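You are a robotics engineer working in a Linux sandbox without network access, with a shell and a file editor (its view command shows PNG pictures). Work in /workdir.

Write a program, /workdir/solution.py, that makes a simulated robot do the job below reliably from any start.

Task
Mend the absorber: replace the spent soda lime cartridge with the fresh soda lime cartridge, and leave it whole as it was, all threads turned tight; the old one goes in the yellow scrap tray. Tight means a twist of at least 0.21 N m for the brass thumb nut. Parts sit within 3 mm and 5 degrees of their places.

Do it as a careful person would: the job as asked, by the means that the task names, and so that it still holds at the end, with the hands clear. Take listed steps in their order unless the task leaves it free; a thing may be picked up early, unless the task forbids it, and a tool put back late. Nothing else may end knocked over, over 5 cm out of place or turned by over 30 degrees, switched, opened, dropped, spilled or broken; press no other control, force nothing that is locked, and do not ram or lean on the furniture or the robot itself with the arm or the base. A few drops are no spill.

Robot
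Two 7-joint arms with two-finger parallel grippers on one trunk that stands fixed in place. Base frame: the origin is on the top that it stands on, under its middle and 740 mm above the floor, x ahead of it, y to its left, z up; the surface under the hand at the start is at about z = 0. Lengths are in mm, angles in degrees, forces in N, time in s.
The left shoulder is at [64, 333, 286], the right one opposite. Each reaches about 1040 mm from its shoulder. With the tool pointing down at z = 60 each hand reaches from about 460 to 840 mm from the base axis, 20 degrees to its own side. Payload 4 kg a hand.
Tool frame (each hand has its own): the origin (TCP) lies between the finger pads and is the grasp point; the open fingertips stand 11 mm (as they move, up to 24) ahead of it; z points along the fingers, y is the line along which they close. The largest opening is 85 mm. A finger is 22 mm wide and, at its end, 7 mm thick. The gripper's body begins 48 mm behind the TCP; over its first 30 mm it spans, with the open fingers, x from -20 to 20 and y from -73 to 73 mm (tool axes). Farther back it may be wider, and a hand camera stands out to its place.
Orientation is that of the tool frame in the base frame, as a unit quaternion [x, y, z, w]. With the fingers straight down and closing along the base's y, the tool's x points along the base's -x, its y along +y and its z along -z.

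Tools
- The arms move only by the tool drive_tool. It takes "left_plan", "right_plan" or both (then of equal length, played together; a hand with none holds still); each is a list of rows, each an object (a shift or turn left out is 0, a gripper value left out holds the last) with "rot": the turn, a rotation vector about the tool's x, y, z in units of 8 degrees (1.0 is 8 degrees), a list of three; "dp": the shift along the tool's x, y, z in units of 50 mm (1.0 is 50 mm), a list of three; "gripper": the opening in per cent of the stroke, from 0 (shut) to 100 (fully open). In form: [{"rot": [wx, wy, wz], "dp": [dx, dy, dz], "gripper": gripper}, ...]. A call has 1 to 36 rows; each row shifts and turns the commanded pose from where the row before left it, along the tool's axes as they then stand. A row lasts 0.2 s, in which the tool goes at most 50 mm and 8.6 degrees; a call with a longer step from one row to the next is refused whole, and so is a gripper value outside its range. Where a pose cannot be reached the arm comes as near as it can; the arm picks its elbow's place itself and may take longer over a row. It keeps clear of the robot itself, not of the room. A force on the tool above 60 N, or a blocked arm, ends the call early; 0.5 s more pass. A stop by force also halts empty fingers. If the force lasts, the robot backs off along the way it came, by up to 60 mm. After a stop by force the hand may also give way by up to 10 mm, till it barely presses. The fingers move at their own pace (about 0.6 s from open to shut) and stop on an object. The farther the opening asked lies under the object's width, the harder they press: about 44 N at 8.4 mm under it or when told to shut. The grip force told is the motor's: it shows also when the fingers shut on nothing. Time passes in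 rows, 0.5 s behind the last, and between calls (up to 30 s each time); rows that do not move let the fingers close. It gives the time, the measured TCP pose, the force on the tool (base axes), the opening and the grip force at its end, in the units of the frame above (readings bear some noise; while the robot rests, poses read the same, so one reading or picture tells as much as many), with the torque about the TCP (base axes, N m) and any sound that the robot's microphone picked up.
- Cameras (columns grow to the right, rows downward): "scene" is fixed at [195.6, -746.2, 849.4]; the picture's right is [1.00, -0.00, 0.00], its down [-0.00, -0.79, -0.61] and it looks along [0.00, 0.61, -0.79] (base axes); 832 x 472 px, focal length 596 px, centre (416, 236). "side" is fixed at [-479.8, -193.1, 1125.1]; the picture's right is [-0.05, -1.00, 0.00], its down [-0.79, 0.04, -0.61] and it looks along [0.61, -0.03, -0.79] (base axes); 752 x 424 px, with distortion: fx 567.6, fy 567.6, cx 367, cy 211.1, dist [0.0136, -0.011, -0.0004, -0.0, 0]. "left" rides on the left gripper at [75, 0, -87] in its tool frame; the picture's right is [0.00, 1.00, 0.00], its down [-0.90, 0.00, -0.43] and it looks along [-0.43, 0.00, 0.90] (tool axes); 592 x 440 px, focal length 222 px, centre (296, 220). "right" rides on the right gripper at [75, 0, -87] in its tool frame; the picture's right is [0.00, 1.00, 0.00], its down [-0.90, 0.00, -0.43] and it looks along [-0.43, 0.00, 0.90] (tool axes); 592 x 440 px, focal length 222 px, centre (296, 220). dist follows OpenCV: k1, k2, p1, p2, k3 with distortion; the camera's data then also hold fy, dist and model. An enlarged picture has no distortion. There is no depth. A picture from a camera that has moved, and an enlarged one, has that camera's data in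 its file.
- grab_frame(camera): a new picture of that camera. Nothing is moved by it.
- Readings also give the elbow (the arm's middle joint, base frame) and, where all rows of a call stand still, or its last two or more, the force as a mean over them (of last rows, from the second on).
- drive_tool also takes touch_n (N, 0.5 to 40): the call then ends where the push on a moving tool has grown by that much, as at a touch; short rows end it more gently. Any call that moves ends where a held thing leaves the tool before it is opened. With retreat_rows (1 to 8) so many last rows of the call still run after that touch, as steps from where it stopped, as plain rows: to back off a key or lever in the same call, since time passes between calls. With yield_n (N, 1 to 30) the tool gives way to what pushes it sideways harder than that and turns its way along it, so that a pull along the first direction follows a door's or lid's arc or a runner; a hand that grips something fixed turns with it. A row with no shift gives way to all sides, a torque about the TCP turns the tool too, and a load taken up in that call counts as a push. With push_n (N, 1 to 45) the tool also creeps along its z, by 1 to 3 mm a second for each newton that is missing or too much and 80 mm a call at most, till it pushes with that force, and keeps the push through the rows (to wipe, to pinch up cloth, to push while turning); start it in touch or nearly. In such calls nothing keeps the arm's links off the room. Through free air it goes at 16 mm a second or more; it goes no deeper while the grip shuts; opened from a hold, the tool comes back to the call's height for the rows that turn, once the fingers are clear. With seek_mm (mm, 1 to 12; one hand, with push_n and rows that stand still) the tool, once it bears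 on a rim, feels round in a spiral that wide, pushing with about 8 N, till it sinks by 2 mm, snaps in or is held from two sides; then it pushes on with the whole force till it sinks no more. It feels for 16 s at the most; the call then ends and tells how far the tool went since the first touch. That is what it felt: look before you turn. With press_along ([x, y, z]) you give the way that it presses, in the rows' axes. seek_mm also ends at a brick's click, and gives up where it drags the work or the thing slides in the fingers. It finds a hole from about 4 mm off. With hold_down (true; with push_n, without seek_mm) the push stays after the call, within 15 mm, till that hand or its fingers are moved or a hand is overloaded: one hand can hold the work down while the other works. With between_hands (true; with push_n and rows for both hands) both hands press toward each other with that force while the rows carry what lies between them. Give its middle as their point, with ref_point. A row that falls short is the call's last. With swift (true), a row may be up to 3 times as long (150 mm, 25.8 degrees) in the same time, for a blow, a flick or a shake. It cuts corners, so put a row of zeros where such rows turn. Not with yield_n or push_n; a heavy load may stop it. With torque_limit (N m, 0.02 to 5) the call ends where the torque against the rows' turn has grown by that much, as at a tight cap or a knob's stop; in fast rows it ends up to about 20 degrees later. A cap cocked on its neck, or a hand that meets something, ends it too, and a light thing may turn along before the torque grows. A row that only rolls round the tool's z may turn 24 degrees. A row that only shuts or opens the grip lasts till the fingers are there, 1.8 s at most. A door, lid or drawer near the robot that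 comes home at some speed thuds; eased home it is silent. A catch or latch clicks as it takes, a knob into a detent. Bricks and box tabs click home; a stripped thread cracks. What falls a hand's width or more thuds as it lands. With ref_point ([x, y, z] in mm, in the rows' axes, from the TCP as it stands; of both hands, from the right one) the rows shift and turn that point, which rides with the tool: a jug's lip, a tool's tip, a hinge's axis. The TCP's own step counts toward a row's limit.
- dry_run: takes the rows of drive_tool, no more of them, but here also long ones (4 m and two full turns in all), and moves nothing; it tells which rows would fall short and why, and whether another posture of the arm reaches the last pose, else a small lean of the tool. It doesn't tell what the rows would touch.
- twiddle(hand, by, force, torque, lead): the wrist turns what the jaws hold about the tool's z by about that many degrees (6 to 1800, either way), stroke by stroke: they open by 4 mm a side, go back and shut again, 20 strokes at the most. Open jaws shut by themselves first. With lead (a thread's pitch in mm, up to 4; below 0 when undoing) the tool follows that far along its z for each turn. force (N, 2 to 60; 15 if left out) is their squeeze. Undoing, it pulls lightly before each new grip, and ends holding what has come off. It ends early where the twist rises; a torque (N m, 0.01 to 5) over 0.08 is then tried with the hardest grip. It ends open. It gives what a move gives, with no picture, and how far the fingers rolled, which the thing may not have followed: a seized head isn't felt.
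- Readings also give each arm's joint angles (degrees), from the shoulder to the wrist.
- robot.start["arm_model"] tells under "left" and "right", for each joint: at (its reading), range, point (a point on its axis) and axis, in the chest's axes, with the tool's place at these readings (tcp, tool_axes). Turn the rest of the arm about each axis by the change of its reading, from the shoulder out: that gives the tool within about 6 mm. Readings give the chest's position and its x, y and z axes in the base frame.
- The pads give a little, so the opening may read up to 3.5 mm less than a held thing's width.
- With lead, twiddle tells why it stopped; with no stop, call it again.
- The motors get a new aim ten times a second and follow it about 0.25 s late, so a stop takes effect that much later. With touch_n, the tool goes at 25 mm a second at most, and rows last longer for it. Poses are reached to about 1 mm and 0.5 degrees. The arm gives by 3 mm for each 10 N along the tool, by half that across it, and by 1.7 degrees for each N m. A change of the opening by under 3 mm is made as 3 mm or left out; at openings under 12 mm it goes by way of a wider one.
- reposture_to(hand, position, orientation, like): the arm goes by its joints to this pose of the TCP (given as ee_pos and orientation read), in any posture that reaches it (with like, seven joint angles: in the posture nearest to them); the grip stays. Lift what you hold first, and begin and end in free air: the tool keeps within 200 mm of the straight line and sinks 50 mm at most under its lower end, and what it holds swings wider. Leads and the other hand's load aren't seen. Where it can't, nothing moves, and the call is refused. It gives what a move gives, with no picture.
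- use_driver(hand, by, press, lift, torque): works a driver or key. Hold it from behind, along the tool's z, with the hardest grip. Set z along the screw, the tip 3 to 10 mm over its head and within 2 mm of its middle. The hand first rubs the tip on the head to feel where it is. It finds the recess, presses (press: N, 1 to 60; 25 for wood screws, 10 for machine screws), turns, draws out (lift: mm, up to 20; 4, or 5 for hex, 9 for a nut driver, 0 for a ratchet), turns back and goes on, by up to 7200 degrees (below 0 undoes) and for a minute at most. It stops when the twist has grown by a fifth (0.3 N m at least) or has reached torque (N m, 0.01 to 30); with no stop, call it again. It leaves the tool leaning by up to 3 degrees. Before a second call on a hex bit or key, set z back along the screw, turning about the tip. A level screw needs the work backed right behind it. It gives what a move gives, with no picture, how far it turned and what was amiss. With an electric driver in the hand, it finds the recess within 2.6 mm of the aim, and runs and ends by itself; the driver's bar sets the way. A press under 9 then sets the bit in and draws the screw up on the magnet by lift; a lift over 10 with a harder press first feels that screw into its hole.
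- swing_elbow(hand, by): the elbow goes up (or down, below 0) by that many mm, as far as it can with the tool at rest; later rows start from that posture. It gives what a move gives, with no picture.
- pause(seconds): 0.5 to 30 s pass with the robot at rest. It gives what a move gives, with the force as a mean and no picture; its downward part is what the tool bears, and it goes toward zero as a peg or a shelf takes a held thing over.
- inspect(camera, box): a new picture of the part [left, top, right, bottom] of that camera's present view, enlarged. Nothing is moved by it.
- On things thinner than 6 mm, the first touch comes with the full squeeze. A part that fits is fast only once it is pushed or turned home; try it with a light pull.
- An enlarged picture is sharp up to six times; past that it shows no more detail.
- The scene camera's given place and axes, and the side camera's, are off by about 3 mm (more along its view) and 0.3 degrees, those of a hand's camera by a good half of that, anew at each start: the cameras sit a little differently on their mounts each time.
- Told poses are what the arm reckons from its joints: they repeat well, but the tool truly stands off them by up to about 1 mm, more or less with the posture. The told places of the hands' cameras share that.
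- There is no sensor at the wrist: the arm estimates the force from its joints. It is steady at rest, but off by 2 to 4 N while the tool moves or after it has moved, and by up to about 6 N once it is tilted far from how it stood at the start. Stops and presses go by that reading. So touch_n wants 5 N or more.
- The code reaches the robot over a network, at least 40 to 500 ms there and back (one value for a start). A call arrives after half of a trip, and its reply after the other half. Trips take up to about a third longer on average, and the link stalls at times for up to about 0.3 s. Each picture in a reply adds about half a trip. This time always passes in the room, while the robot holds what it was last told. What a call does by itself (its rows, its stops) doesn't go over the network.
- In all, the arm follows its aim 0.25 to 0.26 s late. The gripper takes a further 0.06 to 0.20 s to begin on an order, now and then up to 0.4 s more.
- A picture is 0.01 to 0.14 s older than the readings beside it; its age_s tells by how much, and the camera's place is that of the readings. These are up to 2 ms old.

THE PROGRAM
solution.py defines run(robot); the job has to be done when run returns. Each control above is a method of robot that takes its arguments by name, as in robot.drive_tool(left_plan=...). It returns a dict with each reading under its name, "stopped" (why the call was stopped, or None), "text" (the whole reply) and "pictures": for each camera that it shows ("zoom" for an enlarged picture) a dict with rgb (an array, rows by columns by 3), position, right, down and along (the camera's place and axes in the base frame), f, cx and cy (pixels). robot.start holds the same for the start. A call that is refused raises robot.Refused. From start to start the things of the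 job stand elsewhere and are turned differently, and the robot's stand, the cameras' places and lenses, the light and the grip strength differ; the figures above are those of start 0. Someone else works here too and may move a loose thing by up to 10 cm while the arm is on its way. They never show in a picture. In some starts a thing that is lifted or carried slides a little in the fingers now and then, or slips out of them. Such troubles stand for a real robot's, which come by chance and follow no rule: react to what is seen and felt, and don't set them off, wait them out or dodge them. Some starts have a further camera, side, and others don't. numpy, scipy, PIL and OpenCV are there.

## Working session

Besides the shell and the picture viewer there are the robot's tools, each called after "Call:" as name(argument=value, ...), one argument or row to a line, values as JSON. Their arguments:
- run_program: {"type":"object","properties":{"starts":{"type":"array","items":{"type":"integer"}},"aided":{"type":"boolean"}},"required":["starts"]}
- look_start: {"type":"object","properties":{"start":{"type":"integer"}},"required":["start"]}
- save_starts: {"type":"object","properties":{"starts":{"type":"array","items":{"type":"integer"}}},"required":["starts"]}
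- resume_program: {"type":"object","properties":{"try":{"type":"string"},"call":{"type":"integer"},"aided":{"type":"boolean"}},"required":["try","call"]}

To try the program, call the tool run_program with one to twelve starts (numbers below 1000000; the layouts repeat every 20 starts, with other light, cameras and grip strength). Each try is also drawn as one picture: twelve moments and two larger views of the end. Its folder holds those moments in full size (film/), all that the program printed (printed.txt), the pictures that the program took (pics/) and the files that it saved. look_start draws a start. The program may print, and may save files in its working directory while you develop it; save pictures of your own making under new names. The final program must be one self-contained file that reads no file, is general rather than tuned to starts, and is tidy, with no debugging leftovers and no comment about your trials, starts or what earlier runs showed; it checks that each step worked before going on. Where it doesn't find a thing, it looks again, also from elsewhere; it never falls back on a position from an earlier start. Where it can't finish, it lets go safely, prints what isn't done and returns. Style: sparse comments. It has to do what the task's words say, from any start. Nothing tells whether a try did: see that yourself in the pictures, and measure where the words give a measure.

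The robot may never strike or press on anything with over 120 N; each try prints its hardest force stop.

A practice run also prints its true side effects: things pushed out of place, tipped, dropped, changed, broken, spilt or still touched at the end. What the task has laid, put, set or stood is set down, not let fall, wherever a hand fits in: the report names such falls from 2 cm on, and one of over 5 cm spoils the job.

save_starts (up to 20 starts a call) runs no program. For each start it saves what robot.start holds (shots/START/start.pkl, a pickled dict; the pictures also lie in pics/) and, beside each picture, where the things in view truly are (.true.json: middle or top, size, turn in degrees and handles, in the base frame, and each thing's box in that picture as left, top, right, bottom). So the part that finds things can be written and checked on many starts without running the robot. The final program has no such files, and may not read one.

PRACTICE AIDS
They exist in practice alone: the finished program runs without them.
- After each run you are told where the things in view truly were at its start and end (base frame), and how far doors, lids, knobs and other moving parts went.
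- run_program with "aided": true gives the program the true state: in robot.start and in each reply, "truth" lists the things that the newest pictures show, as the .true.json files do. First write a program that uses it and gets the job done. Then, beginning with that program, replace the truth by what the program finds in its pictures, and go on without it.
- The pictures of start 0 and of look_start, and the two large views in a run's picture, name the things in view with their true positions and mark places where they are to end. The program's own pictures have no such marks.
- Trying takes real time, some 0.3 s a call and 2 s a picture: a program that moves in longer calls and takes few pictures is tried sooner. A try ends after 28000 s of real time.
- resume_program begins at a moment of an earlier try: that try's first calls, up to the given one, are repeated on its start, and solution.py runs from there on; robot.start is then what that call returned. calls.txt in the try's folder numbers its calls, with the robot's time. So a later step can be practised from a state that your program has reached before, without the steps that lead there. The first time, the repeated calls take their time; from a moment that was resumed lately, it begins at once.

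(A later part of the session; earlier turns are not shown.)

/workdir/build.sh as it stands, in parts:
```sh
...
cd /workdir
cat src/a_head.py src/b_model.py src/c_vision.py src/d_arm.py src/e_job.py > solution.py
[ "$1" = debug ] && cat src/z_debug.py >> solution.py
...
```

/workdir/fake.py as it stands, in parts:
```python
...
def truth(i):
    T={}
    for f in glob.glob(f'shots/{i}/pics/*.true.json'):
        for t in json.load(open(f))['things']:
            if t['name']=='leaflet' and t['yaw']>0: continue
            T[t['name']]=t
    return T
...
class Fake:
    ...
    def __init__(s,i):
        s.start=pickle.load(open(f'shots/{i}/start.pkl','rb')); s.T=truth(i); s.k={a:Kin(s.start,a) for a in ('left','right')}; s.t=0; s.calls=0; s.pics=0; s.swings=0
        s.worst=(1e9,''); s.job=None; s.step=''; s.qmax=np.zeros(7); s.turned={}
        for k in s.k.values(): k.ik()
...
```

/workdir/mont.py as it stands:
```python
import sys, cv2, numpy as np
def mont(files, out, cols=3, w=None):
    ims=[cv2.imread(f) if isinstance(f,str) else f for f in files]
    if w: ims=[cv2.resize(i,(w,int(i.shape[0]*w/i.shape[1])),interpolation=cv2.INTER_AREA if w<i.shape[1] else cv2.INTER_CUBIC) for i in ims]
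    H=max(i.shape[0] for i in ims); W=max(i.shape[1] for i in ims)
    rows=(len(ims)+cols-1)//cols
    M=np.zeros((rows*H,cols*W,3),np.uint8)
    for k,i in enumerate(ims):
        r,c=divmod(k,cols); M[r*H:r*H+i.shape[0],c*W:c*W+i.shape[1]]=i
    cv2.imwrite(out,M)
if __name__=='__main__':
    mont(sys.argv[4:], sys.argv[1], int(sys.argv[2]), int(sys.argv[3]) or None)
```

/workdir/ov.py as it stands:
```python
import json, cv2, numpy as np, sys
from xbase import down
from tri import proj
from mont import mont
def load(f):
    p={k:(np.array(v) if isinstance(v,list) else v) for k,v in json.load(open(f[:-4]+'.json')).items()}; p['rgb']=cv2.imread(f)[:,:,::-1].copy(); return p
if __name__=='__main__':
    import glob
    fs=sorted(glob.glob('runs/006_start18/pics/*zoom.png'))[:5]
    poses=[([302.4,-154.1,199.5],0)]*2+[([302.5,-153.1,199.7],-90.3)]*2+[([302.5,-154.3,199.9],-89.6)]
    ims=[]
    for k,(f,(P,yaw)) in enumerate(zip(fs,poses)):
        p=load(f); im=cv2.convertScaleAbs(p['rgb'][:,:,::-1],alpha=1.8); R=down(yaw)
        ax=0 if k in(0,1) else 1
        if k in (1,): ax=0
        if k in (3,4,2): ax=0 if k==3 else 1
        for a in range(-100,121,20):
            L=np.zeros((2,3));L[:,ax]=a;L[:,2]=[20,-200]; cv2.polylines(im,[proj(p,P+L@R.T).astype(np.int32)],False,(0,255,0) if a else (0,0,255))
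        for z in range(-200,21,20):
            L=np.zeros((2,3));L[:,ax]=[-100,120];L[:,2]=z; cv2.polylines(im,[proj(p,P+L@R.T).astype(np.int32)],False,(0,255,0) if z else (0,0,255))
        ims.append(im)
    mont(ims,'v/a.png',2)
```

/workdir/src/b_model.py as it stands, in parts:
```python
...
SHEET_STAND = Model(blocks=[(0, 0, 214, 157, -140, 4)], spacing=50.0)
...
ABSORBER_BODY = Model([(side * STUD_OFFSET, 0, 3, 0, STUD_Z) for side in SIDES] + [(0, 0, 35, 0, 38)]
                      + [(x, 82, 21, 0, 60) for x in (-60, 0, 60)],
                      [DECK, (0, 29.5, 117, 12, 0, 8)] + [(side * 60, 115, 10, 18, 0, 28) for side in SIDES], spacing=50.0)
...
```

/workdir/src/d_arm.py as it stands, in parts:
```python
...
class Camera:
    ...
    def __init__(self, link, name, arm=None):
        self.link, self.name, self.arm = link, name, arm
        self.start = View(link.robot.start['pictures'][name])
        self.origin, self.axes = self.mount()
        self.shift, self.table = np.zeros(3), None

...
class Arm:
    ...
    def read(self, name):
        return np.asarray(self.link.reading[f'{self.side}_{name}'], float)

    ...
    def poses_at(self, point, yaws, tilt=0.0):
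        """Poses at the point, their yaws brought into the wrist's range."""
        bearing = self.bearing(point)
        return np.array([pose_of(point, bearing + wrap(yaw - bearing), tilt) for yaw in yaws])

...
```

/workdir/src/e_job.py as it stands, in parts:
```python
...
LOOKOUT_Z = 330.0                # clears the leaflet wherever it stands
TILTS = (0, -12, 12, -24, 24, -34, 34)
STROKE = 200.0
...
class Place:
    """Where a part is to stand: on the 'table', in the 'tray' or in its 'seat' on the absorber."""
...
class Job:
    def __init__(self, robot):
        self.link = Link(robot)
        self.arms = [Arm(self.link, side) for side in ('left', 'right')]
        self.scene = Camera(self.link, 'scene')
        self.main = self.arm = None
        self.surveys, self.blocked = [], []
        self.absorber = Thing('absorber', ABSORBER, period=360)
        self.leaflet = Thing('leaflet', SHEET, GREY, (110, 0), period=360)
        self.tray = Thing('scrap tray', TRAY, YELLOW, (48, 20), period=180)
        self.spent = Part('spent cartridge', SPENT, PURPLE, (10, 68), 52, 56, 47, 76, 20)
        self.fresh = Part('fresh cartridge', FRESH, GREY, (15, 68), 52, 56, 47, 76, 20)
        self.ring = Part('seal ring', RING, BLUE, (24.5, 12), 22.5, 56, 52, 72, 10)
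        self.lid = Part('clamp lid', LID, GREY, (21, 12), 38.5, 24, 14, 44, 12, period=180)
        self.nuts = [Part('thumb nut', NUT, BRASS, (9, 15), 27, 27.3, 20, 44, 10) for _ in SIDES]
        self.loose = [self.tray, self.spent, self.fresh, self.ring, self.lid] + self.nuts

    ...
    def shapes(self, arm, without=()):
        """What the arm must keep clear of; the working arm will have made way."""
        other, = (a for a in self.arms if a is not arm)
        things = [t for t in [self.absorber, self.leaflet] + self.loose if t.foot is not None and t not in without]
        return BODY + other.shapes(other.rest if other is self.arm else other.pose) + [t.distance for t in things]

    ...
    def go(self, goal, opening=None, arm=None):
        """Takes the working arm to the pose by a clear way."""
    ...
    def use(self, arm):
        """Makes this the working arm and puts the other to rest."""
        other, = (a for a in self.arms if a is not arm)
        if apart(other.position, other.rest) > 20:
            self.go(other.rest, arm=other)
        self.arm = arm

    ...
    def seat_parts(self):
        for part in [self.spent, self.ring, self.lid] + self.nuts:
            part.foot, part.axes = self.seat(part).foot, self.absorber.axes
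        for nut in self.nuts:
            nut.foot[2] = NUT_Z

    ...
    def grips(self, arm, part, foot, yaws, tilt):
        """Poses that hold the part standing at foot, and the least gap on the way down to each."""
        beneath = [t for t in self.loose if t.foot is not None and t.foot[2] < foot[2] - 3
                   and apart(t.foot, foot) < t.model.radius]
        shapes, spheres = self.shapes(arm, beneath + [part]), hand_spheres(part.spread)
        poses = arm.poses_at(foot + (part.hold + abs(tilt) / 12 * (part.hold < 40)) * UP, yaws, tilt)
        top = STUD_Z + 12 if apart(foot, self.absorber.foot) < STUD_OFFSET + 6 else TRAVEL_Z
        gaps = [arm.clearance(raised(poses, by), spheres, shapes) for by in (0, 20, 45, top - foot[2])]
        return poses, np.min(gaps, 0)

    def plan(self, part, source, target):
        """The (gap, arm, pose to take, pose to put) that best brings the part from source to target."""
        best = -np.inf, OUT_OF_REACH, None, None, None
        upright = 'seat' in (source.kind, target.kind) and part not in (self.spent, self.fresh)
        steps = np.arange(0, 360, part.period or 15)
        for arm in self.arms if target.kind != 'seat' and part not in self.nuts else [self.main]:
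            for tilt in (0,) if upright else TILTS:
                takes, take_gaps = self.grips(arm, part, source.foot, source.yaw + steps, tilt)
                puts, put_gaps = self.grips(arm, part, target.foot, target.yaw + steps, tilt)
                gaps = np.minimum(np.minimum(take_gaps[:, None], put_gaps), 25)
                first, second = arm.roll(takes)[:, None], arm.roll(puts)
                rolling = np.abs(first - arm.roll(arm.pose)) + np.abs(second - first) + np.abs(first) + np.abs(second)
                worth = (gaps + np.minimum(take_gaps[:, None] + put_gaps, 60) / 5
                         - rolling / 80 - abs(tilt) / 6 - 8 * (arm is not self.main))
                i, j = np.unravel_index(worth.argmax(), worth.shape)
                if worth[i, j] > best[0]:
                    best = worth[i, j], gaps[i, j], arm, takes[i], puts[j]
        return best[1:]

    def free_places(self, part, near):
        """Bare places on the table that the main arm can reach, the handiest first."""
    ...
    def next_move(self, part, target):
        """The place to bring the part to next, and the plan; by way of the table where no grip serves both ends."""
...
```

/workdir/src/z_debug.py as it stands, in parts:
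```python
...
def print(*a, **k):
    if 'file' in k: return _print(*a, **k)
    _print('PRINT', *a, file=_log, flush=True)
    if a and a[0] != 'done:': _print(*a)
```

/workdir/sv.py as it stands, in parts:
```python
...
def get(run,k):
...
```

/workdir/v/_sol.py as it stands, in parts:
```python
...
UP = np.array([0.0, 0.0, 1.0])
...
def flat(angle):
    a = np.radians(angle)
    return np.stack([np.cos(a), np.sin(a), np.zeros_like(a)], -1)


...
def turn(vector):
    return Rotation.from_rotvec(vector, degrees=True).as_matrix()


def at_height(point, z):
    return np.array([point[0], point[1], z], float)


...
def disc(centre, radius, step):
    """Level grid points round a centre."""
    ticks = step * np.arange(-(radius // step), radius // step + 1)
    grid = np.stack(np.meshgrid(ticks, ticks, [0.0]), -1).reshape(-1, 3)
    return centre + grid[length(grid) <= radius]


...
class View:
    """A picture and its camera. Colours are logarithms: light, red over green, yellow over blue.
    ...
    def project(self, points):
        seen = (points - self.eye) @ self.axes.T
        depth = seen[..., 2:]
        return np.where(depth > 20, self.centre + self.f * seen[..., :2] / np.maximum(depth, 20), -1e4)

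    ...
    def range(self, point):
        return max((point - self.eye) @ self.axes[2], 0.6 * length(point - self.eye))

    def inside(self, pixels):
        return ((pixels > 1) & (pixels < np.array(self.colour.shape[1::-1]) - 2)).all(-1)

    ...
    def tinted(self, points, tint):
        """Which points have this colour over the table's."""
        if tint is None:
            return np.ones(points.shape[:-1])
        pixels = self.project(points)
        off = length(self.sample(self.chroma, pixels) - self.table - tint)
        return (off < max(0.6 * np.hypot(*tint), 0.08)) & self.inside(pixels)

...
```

View /workdir/runs/011_start20/film.png

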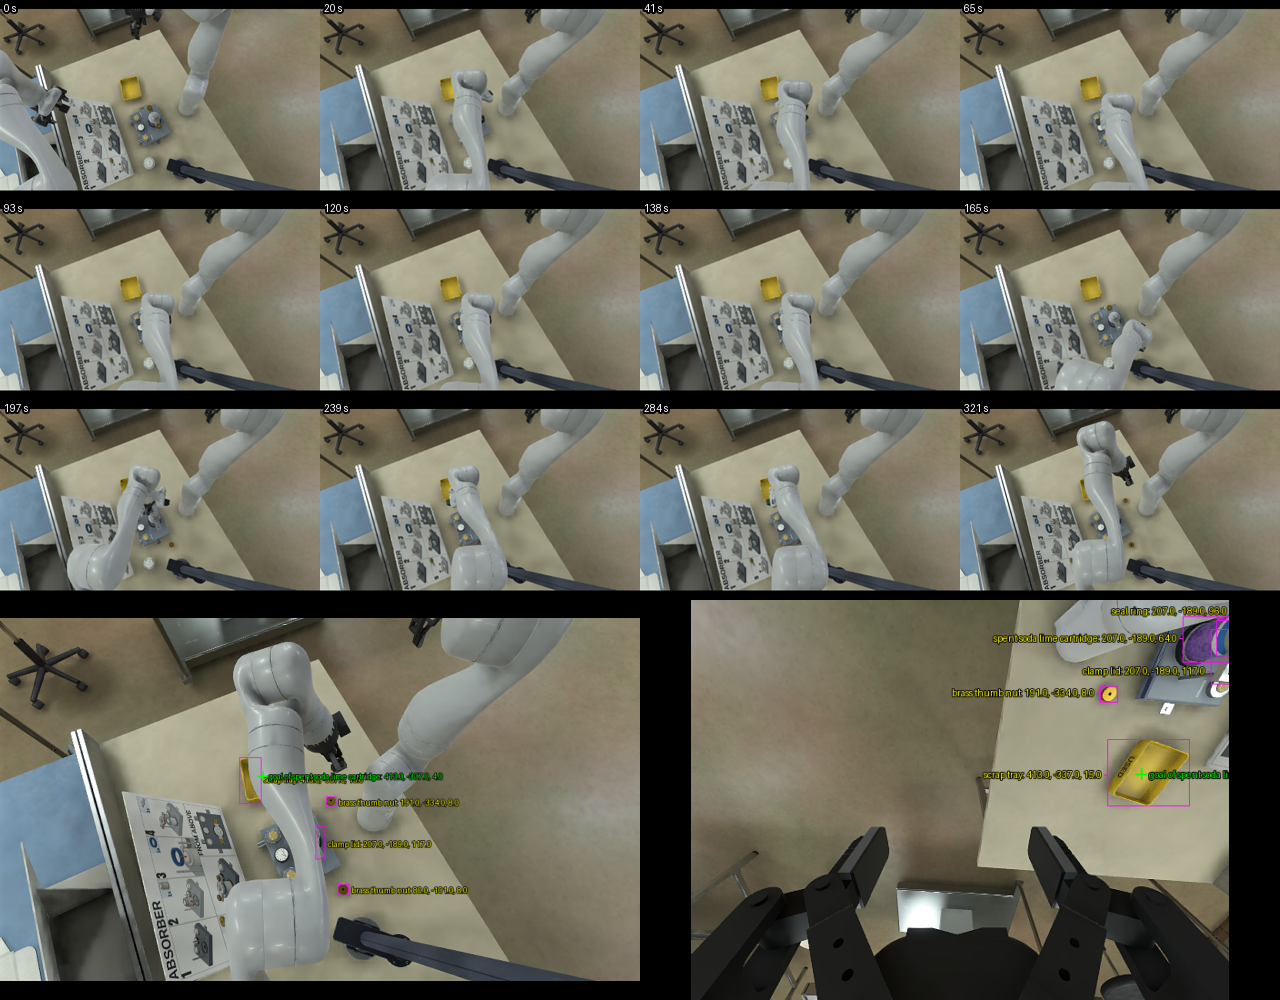

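```bash
cd /workdir && cat > fp.py <<'EOF'
from sv import *
import matplotlib; matplotlib.use('Agg'); import matplotlib.pyplot as plt
run=sys.argv[1]
d=get(run,2); J.surveys=d['views']
print(d['table'])
J.absorber.foot,J.absorber.axes,J.absorber.model=np.array([207.,-189,0]),turn(-45*UP),ABSORBER_BODY
J.main=J.arm=J.arms[0]; J.seat_parts()
J.leaflet.foot,J.leaflet.axes,J.leaflet.model=d['r'][1],d['r'][2],SHEET_STAND
for k,t in ((3,J.tray),(4,J.fresh)): r=get(run,k)['r']; t.foot,t.axes=r[1],r[2]
J.nuts[0].foot=np.array([80.,-101,0]); J.nuts[1].foot=np.array([191.,-334,0])
J.arms[1].link.reading['right_ee_pos']=J.arms[1].rest[:3]
spots=disc(J.absorber.foot,420,9)
bare=np.any([v.tinted(spots,(0,0)) for v in J.surveys],0)
fig,ax=plt.subplots(figsize=(10,10)); ax.scatter(*spots[bare,:2].T,c='g',s=8); ax.scatter(*spots[~bare,:2].T,c='r',s=3)
for p in J.free_places(J.lid,J.lid.foot):
    ax.plot(*p.foot[:2],'bo'); print(p.foot,p.yaw,J.plan(J.lid,Place('seat',J.lid.foot,J.lid.yaw),p)[0])
ax.set_aspect(1); plt.savefig('v/a.png')
ims=[cv2.convertScaleAbs(p['rgb'][:,:,::-1],alpha=1.25) for p in d['pics']]
mont([cv2.resize(i,(592,440)) for i in ims],'v/b.png',2)
EOF
python3 fp.py 011_start20
```

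```text
Traceback (most recent call last):
  File "/workdir/fp.py", line 2, in <module>
    import matplotlib; matplotlib.use('Agg'); import matplotlib.pyplot as plt
    ^^^^^^^^^^^^^^^^^
ModuleNotFoundError: No module named 'matplotlib'
```

```bash
cd /workdir && python3 - <<'EOF'
s=open('fp.py').read()
s=s.replace("import matplotlib; matplotlib.use('Agg'); import matplotlib.pyplot as plt\n","")
s=s.replace("fig,ax=plt.subplots(figsize=(10,10)); ax.scatter(*spots[bare,:2].T,c='g',s=8); ax.scatter(*spots[~bare,:2].T,c='r',s=3)",
"im=np.full((900,900,3),255,np.uint8); px=lambda p:(int(p[0]-J.absorber.foot[0]+450),int(450-(p[1]-J.absorber.foot[1])))\nfor p,b in zip(spots,bare): cv2.circle(im,px(p),3,(0,160,0) if b else (0,0,255),-1)\nfor p in ((0,0),(60,330),(60,-330)): cv2.circle(im,px(p),50,(0,0,0),2)")
s=s.replace("ax.plot(*p.foot[:2],'bo');","cv2.circle(im,px(p.foot),7,(255,0,0),-1);")
s=s.replace("ax.set_aspect(1); plt.savefig('v/a.png')","cv2.imwrite('v/a.png',im)")
open('fp.py','w').write(s)
EOF
python3 fp.py 011_start20
```

```text
[0.02 0.17]
[ 243. -351.    0.] 44.999999999999986 -1000.0
```

View /workdir/v/a.png

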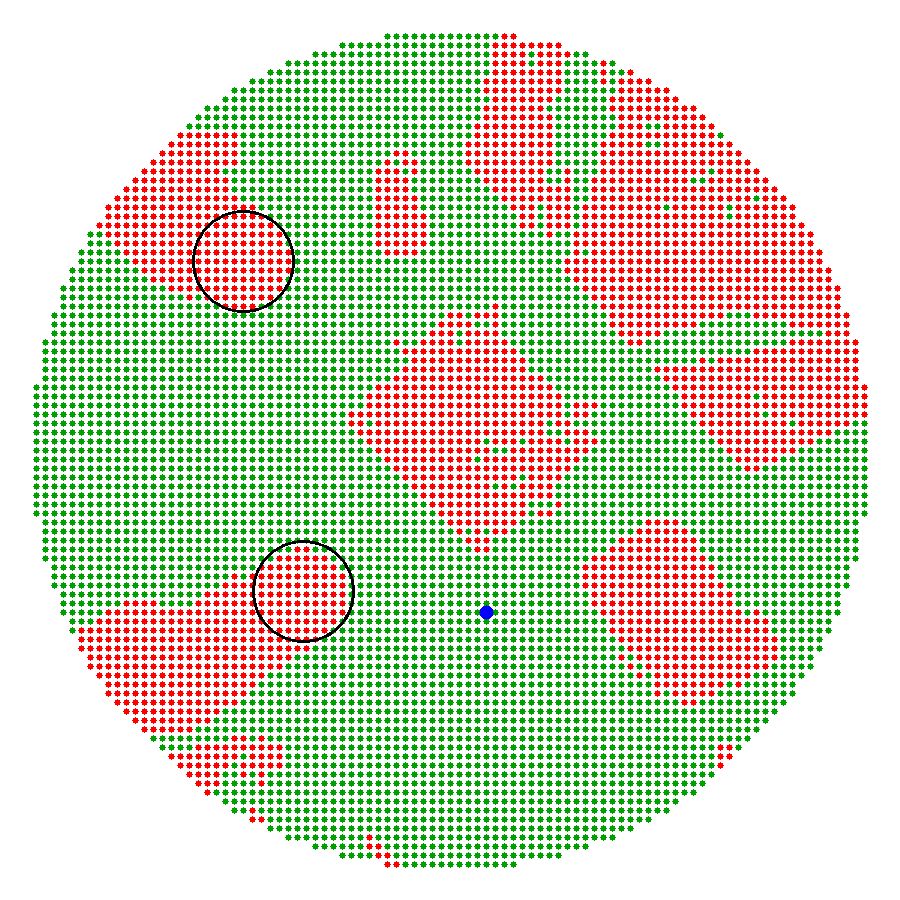

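View /workdir/v/b.png

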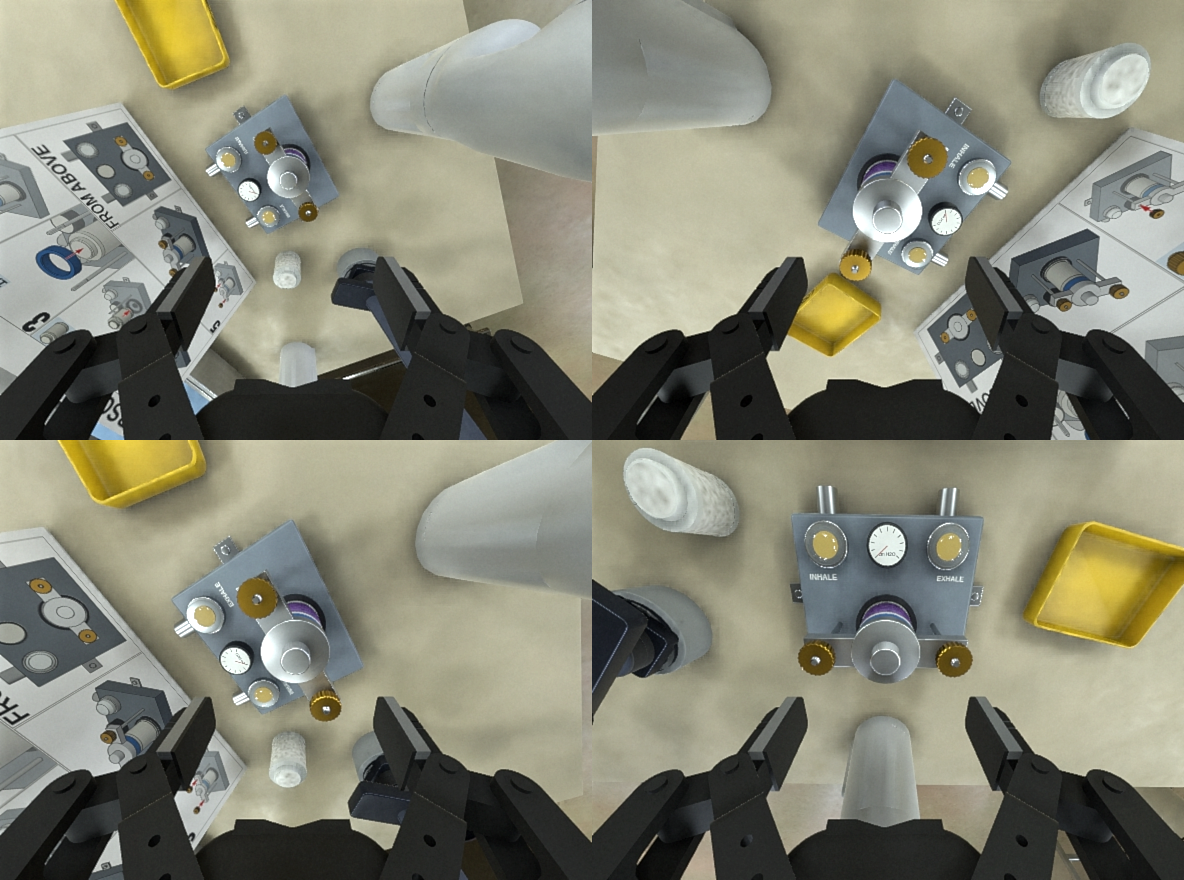

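```bash
cd /workdir && cat > ortho.py <<'EOF'
from sv import *
def truth(i):
    T={}
    for f in glob.glob(f'shots/{i}/pics/*.true.json'):
        for t in json.load(open(f))['things']:
            if t['name']=='leaflet' and t['yaw']>0: continue
            T[t['name']]=t
    return T
ims=[]
for i in range(20):
    st=pickle.load(open(f'shots/{i}/start.pkl','rb')); T=truth(i); C=at_height(T['clamp lid']['centre'],0); A=turn(T['clamp lid']['yaw']*UP)
    u,v=np.meshgrid(np.arange(-640,640,4.),np.arange(500,-500,-4.)); P=C+np.stack([u,v,0*u],-1)@A.T
    im=np.zeros(u.shape+(3,),np.uint8)
    for name in ('left','right','side','scene'):
        if name not in st['pictures']: continue
        p=st['pictures'][name]; vw=View(p); px=vw.project(P); ok=vw.inside(px)
        s=cv2.remap(p['rgb'][:,:,::-1].copy(),px.astype(np.float32),None,cv2.INTER_LINEAR); im[ok]=s[ok]
    q=lambda p:tuple(int(x) for x in ((((np.array(p)-C)@A)[0]+640)/4,(500-((np.array(p)-C)@A)[1])/4))
    for p in ((0,0,0),(60,330,0),(60,-330,0)): cv2.circle(im,q(p),12,(0,0,255),1)
    cv2.circle(im,q(C),75,(0,255,0),1); cv2.putText(im,str(i),(5,20),0,0.7,(0,0,255),2); ims.append(im)
mont(ims,'v/a.png',5)
EOF
python3 ortho.py
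```

```text
(no output)
```

View /workdir/v/a.png

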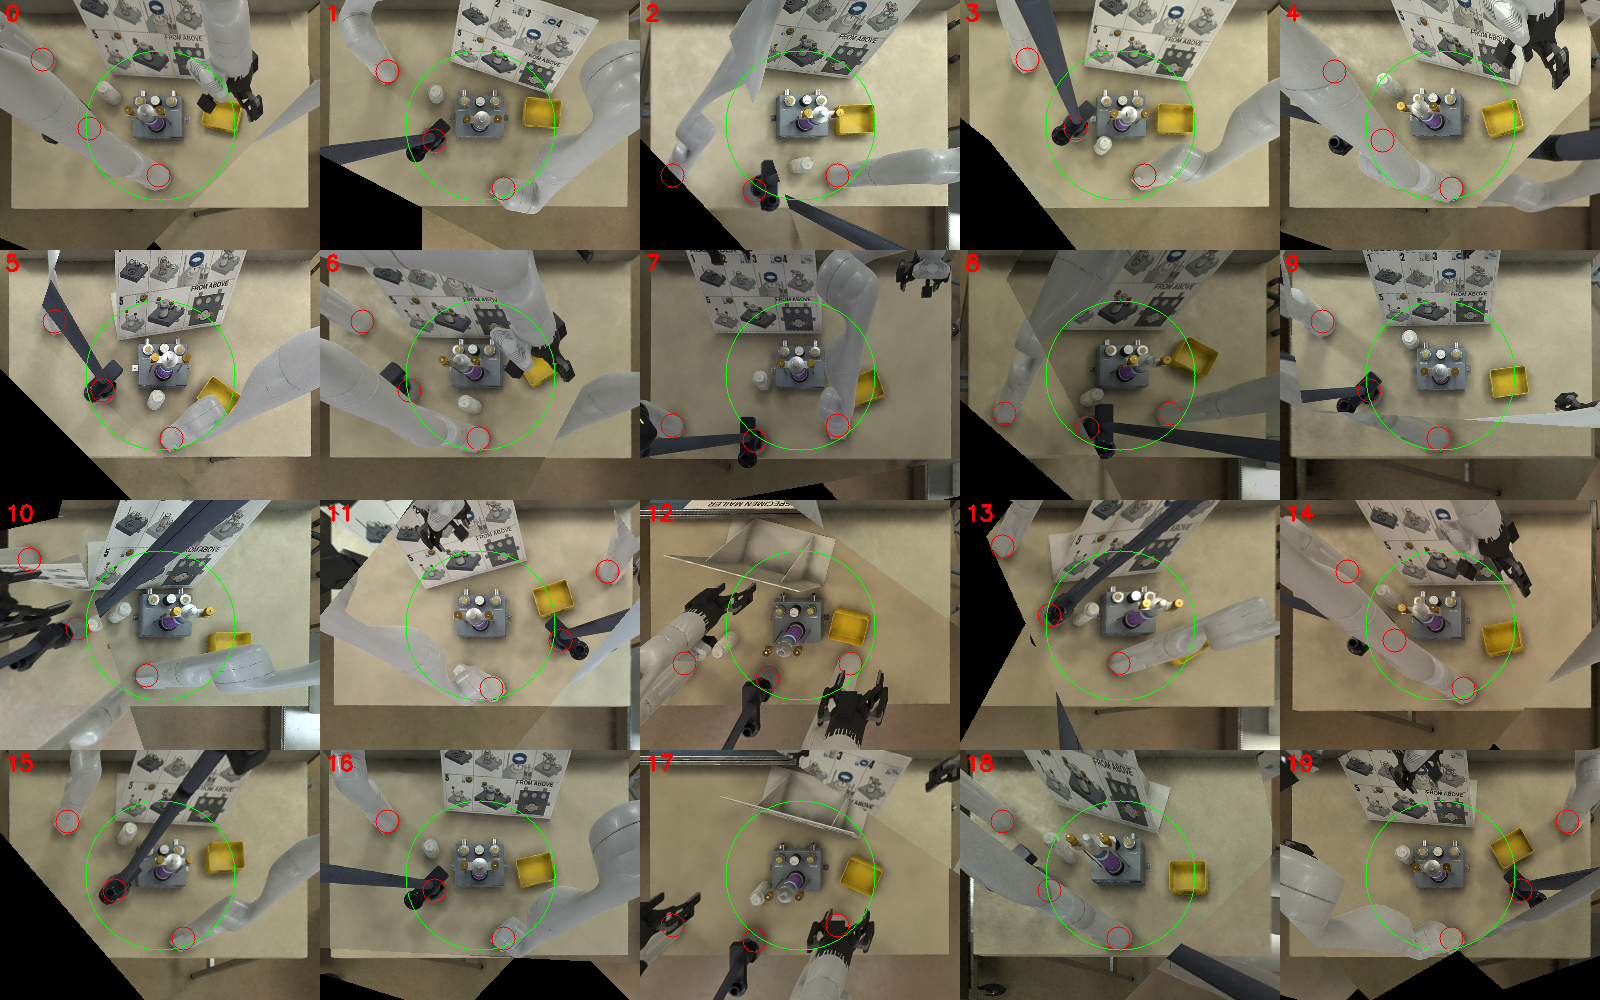

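```bash
cd /workdir && grep -h -B3 -A12 -E '^! take' runs/01[01]_*/log.txt | grep -E '^(! take|   S)' | cut -c1-170 | head -40; cat v/f1.txt v/f2.txt | cut -c1-220
```

```text
! take: the fingers missed the nut
   S7 thumb nut v1 score 0.79 [ 261.8 -126.0  114.9] yaw0.0 lean0.0 cpu0.1 true [263.0, -126.0] z117.0 yaw0.0 tilt0
   S8 thumb nut v1 score 0.89 [ 263.2 -124.4  115.4] yaw0.0 lean0.0 cpu0.1 true [263.0, -126.0] z117.0 yaw0.0 tilt0
! take: the fingers missed the nut
   S15 thumb nut v1 score 0.79 [ 262.1 -233.7  116.0] yaw0.0 lean0.0 cpu0.1 true [263.0, -234.0] z118.0 yaw-105.0 tilt0
   S16 thumb nut v1 score 0.86 [ 263.4 -232.4  116.7] yaw0.0 lean0.0 cpu0.1 true [263.0, -234.0] z118.0 yaw-105.0 tilt0
! take: the thumb nut did not come up
   S72 thumb nut v1 score 0.15 [ 267.7 -229.0  143.8] yaw0.0 lean0.0 cpu0.1 true [263.0, -234.0] z121.0 yaw133.0 tilt7
   S73 thumb nut v1 score 0.41 [ 229.9 -260.2   30.0] yaw0.0 lean0.0 cpu0.3 true [263.0, -234.0] z121.0 yaw133.0 tilt7
   S83 thumb nut v1 score 0.00 [ 406.9 -125.5    0.0] yaw0.0 lean0.0 cpu0.0 true [263.0, -126.0] z112.0 yaw11.0 tilt0
! take: the thumb nut is not where it was
   S84 thumb nut v1 score 0.00 [ 406.6 -125.5    0.0] yaw0.0 lean0.0 cpu0.0 true [263.0, -126.0] z112.0 yaw11.0 tilt0
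   S85 thumb nut v1 score 0.29 [ 344.2 -118.3   30.0] yaw0.0 lean0.0 cpu0.3 true [263.0, -126.0] z112.0 yaw11.0 tilt0
! take: the fingers missed the nut
   S7 thumb nut v1 score 0.80 [169.0 -80.4 117.4] yaw0.0 lean0.0 cpu0.1 true [169.0, -80.0] z119.0 yaw-149.0 tilt0
   S8 thumb nut v1 score 0.83 [169.5 -79.9 118.6] yaw0.0 lean0.0 cpu0.1 true [169.0, -80.0] z119.0 yaw-149.0 tilt0
! take: the fingers missed the nut
   S15 thumb nut v1 score 0.79 [ 245.5 -157.0  114.8] yaw0.0 lean0.0 cpu0.1 true [245.0, -156.0] z116.0 yaw95.0 tilt0
! take: the fingers missed the nut
   S68 thumb nut v1 score 0.84 [168.5 -80.7 114.7] yaw0.0 lean0.0 cpu0.1 true [169.0, -80.0] z117.0 yaw-53.0 tilt0
   S38 thumb nut v1 score 0.00 [127.6 186.5   0.0] yaw0.0 lean0.0 cpu0.0 true [127.0, 111.0] z0.0 yaw-164.0 tilt0
! take: the thumb nut is not where it was
   S39 thumb nut v1 score 0.00 [127.5 186.7   0.0] yaw0.0 lean0.0 cpu0.1 true [127.0, 111.0] z0.0 yaw-164.0 tilt0
   S40 thumb nut v1 score 0.91 [ 35.5 255.2   0.0] yaw0.0 lean0.0 cpu0.3 true [36.0, 254.0] z0.0 yaw23.0 tilt0
   S31 seal ring v1 score 0.00 [  83.5 -136.6    0.0] yaw0.0 lean0.0 cpu0.1 true [27.0, -107.0] z0.0 yaw-71.0 tilt0
! take: the seal ring is not where it was
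   S32 seal ring v1 score 0.00 [  83.6 -136.7    0.0] yaw0.0 lean0.0 cpu0.0 true [27.0, -107.0] z0.0 yaw-71.0 tilt0
   S33 seal ring v1 score 0.97 [  25.9 -105.9    0.0] yaw0.0 lean0.0 cpu0.2 true [27.0, -107.0] z0.0 yaw-71.0 tilt0
   S49 thumb nut v1 score 0.85 [ 411.6 -151.1    0.0] yaw0.0 lean0.0 cpu0.1 true [440.0, -147.0] z0.0 yaw101.0 tilt0
! take: the thumb nut has moved
   S50 thumb nut v1 score 0.83 [ 441.2 -146.2    0.0] yaw0.0 lean0.0 cpu0.1 true [440.0, -147.0] z0.0 yaw101.0 tilt0
   S51 thumb nut v1 score 0.84 [ 441.2 -146.2    0.0] yaw0.0 lean0.0 cpu0.1 true [440.0, -147.0] z0.0 yaw101.0 tilt0
0 ok t 872 cpu 15 calls 329 pics 63 sw 5 worst (36, 'base', 'left', 'take off the lid') q [ 68.  60. 121.  94. 147.]
    h100 thumL>ta-153 -25 h100 thumL>ta127 153 clamL>ta 89 -115 sealL>ta-13 165 spenL>trt12 fresL>set-12 sealL>se clamL>se thumL>se h100 thumL>se h100 h100 h100 h100
1 ok t 903 cpu 16 calls 341 pics 63 sw 10 worst (48, 'base', 'left', 'take off the secon') q [ 61.  50. 135.  94. 166.]
    h100 thumL>ta 13 -115 h100 thumL>ta 89 -115 clamL>ta 178 -127 sealL>ta -0 178 spenL>tr fresL>set-12 sealL>se clamL>se thumL>se h100 thumL>se h100 h100 h100 h100
2 ok t 888 cpu 16 calls 334 pics 63 sw 5 worst (31, 'base', 'left', 'take off the secon') q [ 66.  57. 121. 105. 140.]
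    h100 thumL>ta -90 -108 h100 thumL>ta 72 -108 clamL>ta-180 -36 sealL>ta-180 108 spenL>trt12 fresL>se sealL>se clamL>se thumL>se h100 thumL>se h100 h100 h100 h100
3 ok t 894 cpu 16 calls 334 pics 63 sw 10 worst (39, 'base', 'left', 'take off the lid') q [ 63.  42. 119.  98. 155.]
    h100 thumL>ta -0 178 h100 thumL>ta165 140 clamL>ta 178 -102 sealL>ta255 127 spenL>tr fresL>set12 sealL>se clamL>se thumL>se h100 thumL>se h100 h100 h100 h100
4 ok t 901 cpu 16 calls 335 pics 63 sw 8 worst (49, 'base', 'left', 'take off the secon') q [ 55.  55. 138.  96. 159.]
    h100 thumL>ta -38 -115 h100 thumL>ta 64 -115 clamL>ta-38 191 sealL>ta165 140 spenR>tr fresL>set-12 sealL>se clamL>se thumL>se h100 thumL>se h100 h100 h100 h100
5 ok t 891 cpu 15 calls 337 pics 63 sw 7 worst (39, 'base', 'left', 'run the first nut ') q [ 64.  49. 113. 102. 136.]
    h100 thumL>ta 76 -127 h100 thumL>ta153 102 clamL>ta229 76 sealL>ta127 153 spenL>trt12 fresL>se sealL>se clamL>se thumL>se h100 thumL>se h100 h100 h100 h100
6 ok t 878 cpu 14 calls 332 pics 63 sw 6 worst (39, 'base', 'left', 'seat the fresh car') q [ 71.  43. 125.  99. 155.]
    h100 thumL>ta-140 -89 h100 thumL>ta 64 -115 clamL>ta-153 76 sealL>ta 153 -102 spenL>trt12 fresL>se sealL>se clamL>se thumL>se h100 thumL>se h100 h100 h100 h100
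7 ok t 930 cpu 17 calls 353 pics 67 sw 13 worst (56, 'base', 'left', 'put the spent cart') q [ 68.  49. 121.  98. 137.]
    h100 thumL>ta -54 -108 h100 thumL>ta 18 -108 clamL>ta-198 54 sealL>ta-144 -126 spenL>ta -18 -180 spenL>trt24 fresL>se sealL>se clamL>se thumL>se h100 thumL>se h100 h100 h100 h100
8 ok t 929 cpu 16 calls 343 pics 63 sw 12 worst (41, 'up', 'left', 'take off the lid') q [ 63.  55. 135.  97. 151.]
    h100 thumL>ta -0 -108 h100 thumL>ta 72 -108 clamL>ta-180 72 sealL>ta180 -18 spenR>trt-12 fresL>set-12 sealL>se clamL>se thumL>se h100 thumL>se h100 h100 h100 h100
9 ok t 899 cpu 17 calls 333 pics 63 sw 6 worst (55, 'base', 'left', 'run the second nut') q [ 60.  54. 135. 101. 144.]
    h100 thumL>ta -64 -115 h100 thumL>ta 38 -115 clamL>ta-140 -89 sealL>ta153 153 spenR>trt-12 fresL>se sealL>se clamL>se thumL>se h100 thumL>se h100 h100 h100 h100
10 ok t 921 cpu 21 calls 341 pics 63 sw 9 worst (27, 'up', 'left', 'take off the lid') q [ 67.  74. 138. 100. 143.]
    h100 thumL>ta-153 -51 h100 thumL>ta 38 -115 clamL>ta-140 -115 sealL>ta-153 102 spenR>trt-12 fresL>se sealL>se clamL>se thumL>se h100 thumL>se h100 h100 h100 h100
11 ok t 944 cpu 17 calls 350 pics 63 sw 13 worst (37, 'up', 'right', 'take off the secon') q [ 67.  59. 138.  94. 156.]
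    h100 thumR>ta 76 -127 h100 thumR>ta153 -51 clamR>ta127 178 sealR>ta -13 -115 spenL>tr fresR>set-12 sealR>se clamR>se thumR>se h100 thumR>se h100 h100 h100 h100
12 ok t 890 cpu 16 calls 329 pics 63 sw 9 worst (45, 'base', 'left', 'run the second nut') q [ 65.  58. 138. 103. 148.]
    h100 thumL>ta -0 -108 h100 thumL>ta 72 -108 clamL>ta-180 90 sealL>ta-270 180 spenL>tr fresL>set-12 sealL>se clamL>se thumL>se h100 thumL>se h100 h100 h100 h100
13 ok t 929 cpu 17 calls 358 pics 67 sw 8 worst (43, 'up', 'left', 'seat the fresh car') q [ 69.  47. 122. 103. 142.]
    h80 thumL>ta-153 127 h100 thumL>ta127 153 clamL>ta216 242 sealL>ta178 76 spenL>ta -0 153 spenL>trt24 fresL>set-12 sealL>se clamL>se thumL>se h80 thumL>se h100 h100 h80 h100
14 ok t 895 cpu 16 calls 335 pics 63 sw 9 worst (48, 'base', 'left', 'take off the secon') q [ 65.  61. 137.  97. 149.]
    h100 thumL>ta 13 -115 h100 thumL>ta 89 -115 clamL>ta178 102 sealL>ta140 -64 spenL>tr fresL>set-12 sealL>se clamL>se thumL>se h100 thumL>se h100 h100 h100 h100
15 ok t 897 cpu 15 calls 337 pics 63 sw 10 worst (48, 'base', 'left', 'take off the secon') q [ 59.  50. 132.  93. 156.]
    h100 thumL>ta 13 -115 h100 thumL>ta 89 -115 clamL>ta 178 -102 sealL>ta127 153 spenL>tr fresL>set-12 sealL>se clamL>se thumL>se h100 thumL>se h100 h100 h100 h100
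16 ok t 889 cpu 16 calls 335 pics 63 sw 8 worst (48, 'base', 'left', 'take off the secon') q [ 56.  50. 136.  94. 154.]
    h100 thumL>ta 13 -115 h100 thumL>ta 89 -115 clamL>ta153 153 sealL>ta -0 178 spenL>tr fresL>set-12 sealL>se clamL>se thumL>se h100 thumL>se h100 h100 h100 h100
17 ok t 940 cpu 17 calls 349 pics 63 sw 14 worst (71, 'base', 'left', 'take off the secon') q [ 53.  61. 135. 105. 148.]
    h100 thumL>ta -54 -108 h100 thumL>ta 18 -108 clamL>ta-180 90 sealL>ta-270 144 spenR>trt-12 fresL>se sealL>se clamL>se thumL>se h100 thumL>se h100 h100 h100 h100
18 ok t 924 cpu 16 calls 343 pics 63 sw 16 worst (55, 'base', 'left', 'take off the secon') q [ 62.  67. 135. 103. 143.]
    h100 thumL>ta -64 -115 h100 thumL>ta 38 -115 clamL>ta-140 -89 sealL>ta165 89 spenR>trt-12 fresL>set-12 sealL>se clamL>se thumL>se h100 thumL>se h100 h100 h100 h100
19 ok t 931 cpu 17 calls 345 pics 63 sw 11 worst (37, 'up', 'right', 'take off the secon') q [ 62.  67. 138. 100. 155.]
    h100 thumR>ta 76 -127 h100 thumR>ta153 -51 clamR>ta -51 -127 sealR>ta178 25 spenL>tr fresR>se sealR>se clamR>se thumR>se h100 thumR>se h100 h100 h100 h100
```

```bash
cd /workdir && cp -r src src_011 && python3 - <<'EOF'
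s=open('src/e_job.py').read()
s=s.replace("TILTS = (0, -12, 12, -24, 24, -34, 34)","TILTS = (0, -12, 12, -24, 24, -34, 34, 46)")
s=s.replace("""        poses = arm.poses_at(foot + (part.hold + abs(tilt) / 12 * (part.hold < 40)) * UP, yaws, tilt)
""","""        poses = arm.poses_at(foot + part.hold * UP, yaws, tilt)
        if part.hold > part.model.height:
            poses[:, :3] += min(abs(tilt) / 10, 2) * UP - 0.44 * (tilt - np.clip(tilt, -24, 24)) * flat(poses[:, 3])
""")
s=s.replace("""        for arm in self.arms if target.kind != 'seat' and part not in self.nuts else [self.main]:
""","""        for arm in [self.main] if target.kind == 'seat' or upright else self.arms:
""")
open('src/e_job.py','w').write(s)
EOF
cat > rec.py <<'EOF'
"""After the parts are parked: can each be fetched when moved by up to 100 mm?"""
from fake import *
import fake
def analyse(i,n=10):
    rng=np.random.default_rng(i); res=[]
    bring=Job.bring
    def b(self,part,target=None):
        if target and part is not self.spent:
            foot,axes=part.foot.copy(),part.axes.copy(); k=0; bad=[]
            while k<n:
                part.foot=foot+rng.uniform(60,100)*flat(rng.uniform(0,360)); part.axes=turn(rng.uniform(-20,20)*UP)@axes
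                pts=part.foot+part.model.edges[:,0]@part.axes.T
                sh=self.shapes(self.main,[part])+self.main.shapes(self.main.rest)[:1]
                if min(s(pts).min() for s in sh)<10: continue
                k+=1
                try: self.next_move(part,target())
                except Trouble:
                    names=['trunk','mast','head','base','o','u','f','h']+[t.name[:7] for t in [self.absorber,self.leaflet]+self.loose if t is not part]+['own']
                    g=[s(pts).min() for s in sh]; j=int(np.argmin(g))
                    bad.append(f'{part.foot[:2]}{names[j]}{g[j]:.0f}'.replace('.',''))
            part.foot,part.axes=foot,axes
            res.append((part.name[:5],len(bad),bad))
        return bring(self,part,target)
    Job.bring=b
    try: fake.go(i)
    finally: Job.bring=bring
    print('  BAD',sum(r[1] for r in res),'of',n*len(res),*[f"{r[0]}:{' '.join(r[2])}" for r in res if r[1]],flush=True)
for i in map(int,sys.argv[1:]): analyse(i)
EOF
(timeout 570 python3 rec.py 0 2 3 7 > v/r1.txt 2>&1 &); sleep 2; timeout 570 python3 rec.py 10 11 13 17 > v/r2.txt 2>&1; sleep 5; grep -h -E 'BAD|^[0-9]|Err' v/r1.txt v/r2.txt | cut -c1-500
```

```text
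0 ok t 872 cpu 109 calls 329 pics 63 sw 5 worst (36, 'base', 'left', 'take off the lid') q [ 68.  60. 121.  94. 147.]
  BAD 4 of 50 clamp:[ 130 -268]base14 [ 141 -262]absorbe20 [ 142 -291]base12 thumb:[ 338 -225]absorbe10
2 ok t 888 cpu 115 calls 334 pics 63 sw 5 worst (31, 'base', 'left', 'take off the secon') q [ 66.  57. 121. 105. 140.]
  BAD 1 of 50 thumb:[  68 -248]base19
3 ok t 894 cpu 95 calls 334 pics 63 sw 10 worst (39, 'base', 'left', 'take off the lid') q [ 63.  42. 119.  98. 155.]
  BAD 3 of 50 clamp:[ 141 -264]absorbe24 [ 127 -250]absorbe21 [ 124 -257]base18
7 ok t 930 cpu 66 calls 353 pics 67 sw 13 worst (56, 'base', 'left', 'put the spent cart') q [ 68.  49. 121.  98. 137.]
  BAD 0 of 50
10 ok t 921 cpu 160 calls 341 pics 63 sw 9 worst (27, 'up', 'left', 'take off the lid') q [ 67.  74. 138. 100. 143.]
  BAD 7 of 50 clamp:[  -3 -142]thumb n41 [ 117 -244]thumb n16 [   7 -125]trunk12 [  -9 -177]base51 [ -30 -171]base65 thumb:[ 124 -276]base20 [ 132 -358]base14
11 ok t 944 cpu 100 calls 350 pics 63 sw 13 worst (37, 'up', 'right', 'take off the secon') q [ 67.  59. 138.  94. 156.]
  BAD 0 of 50
13 ok t 929 cpu 206 calls 358 pics 67 sw 8 worst (43, 'up', 'left', 'seat the fresh car') q [ 69.  47. 122. 103. 142.]
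  BAD 7 of 50 fresh:[-16 -92]trunk14 clamp:[ 522 -122]leaflet15 [ 519 -132]leaflet17 [ 516 -128]leaflet15 thumb:[ 76 -41]trunk20 [92 -7]trunk27 [83 22]trunk20
17 ok t 940 cpu 100 calls 349 pics 63 sw 14 worst (71, 'base', 'left', 'take off the secon') q [ 53.  61. 135. 105. 148.]
  BAD 0 of 50
```

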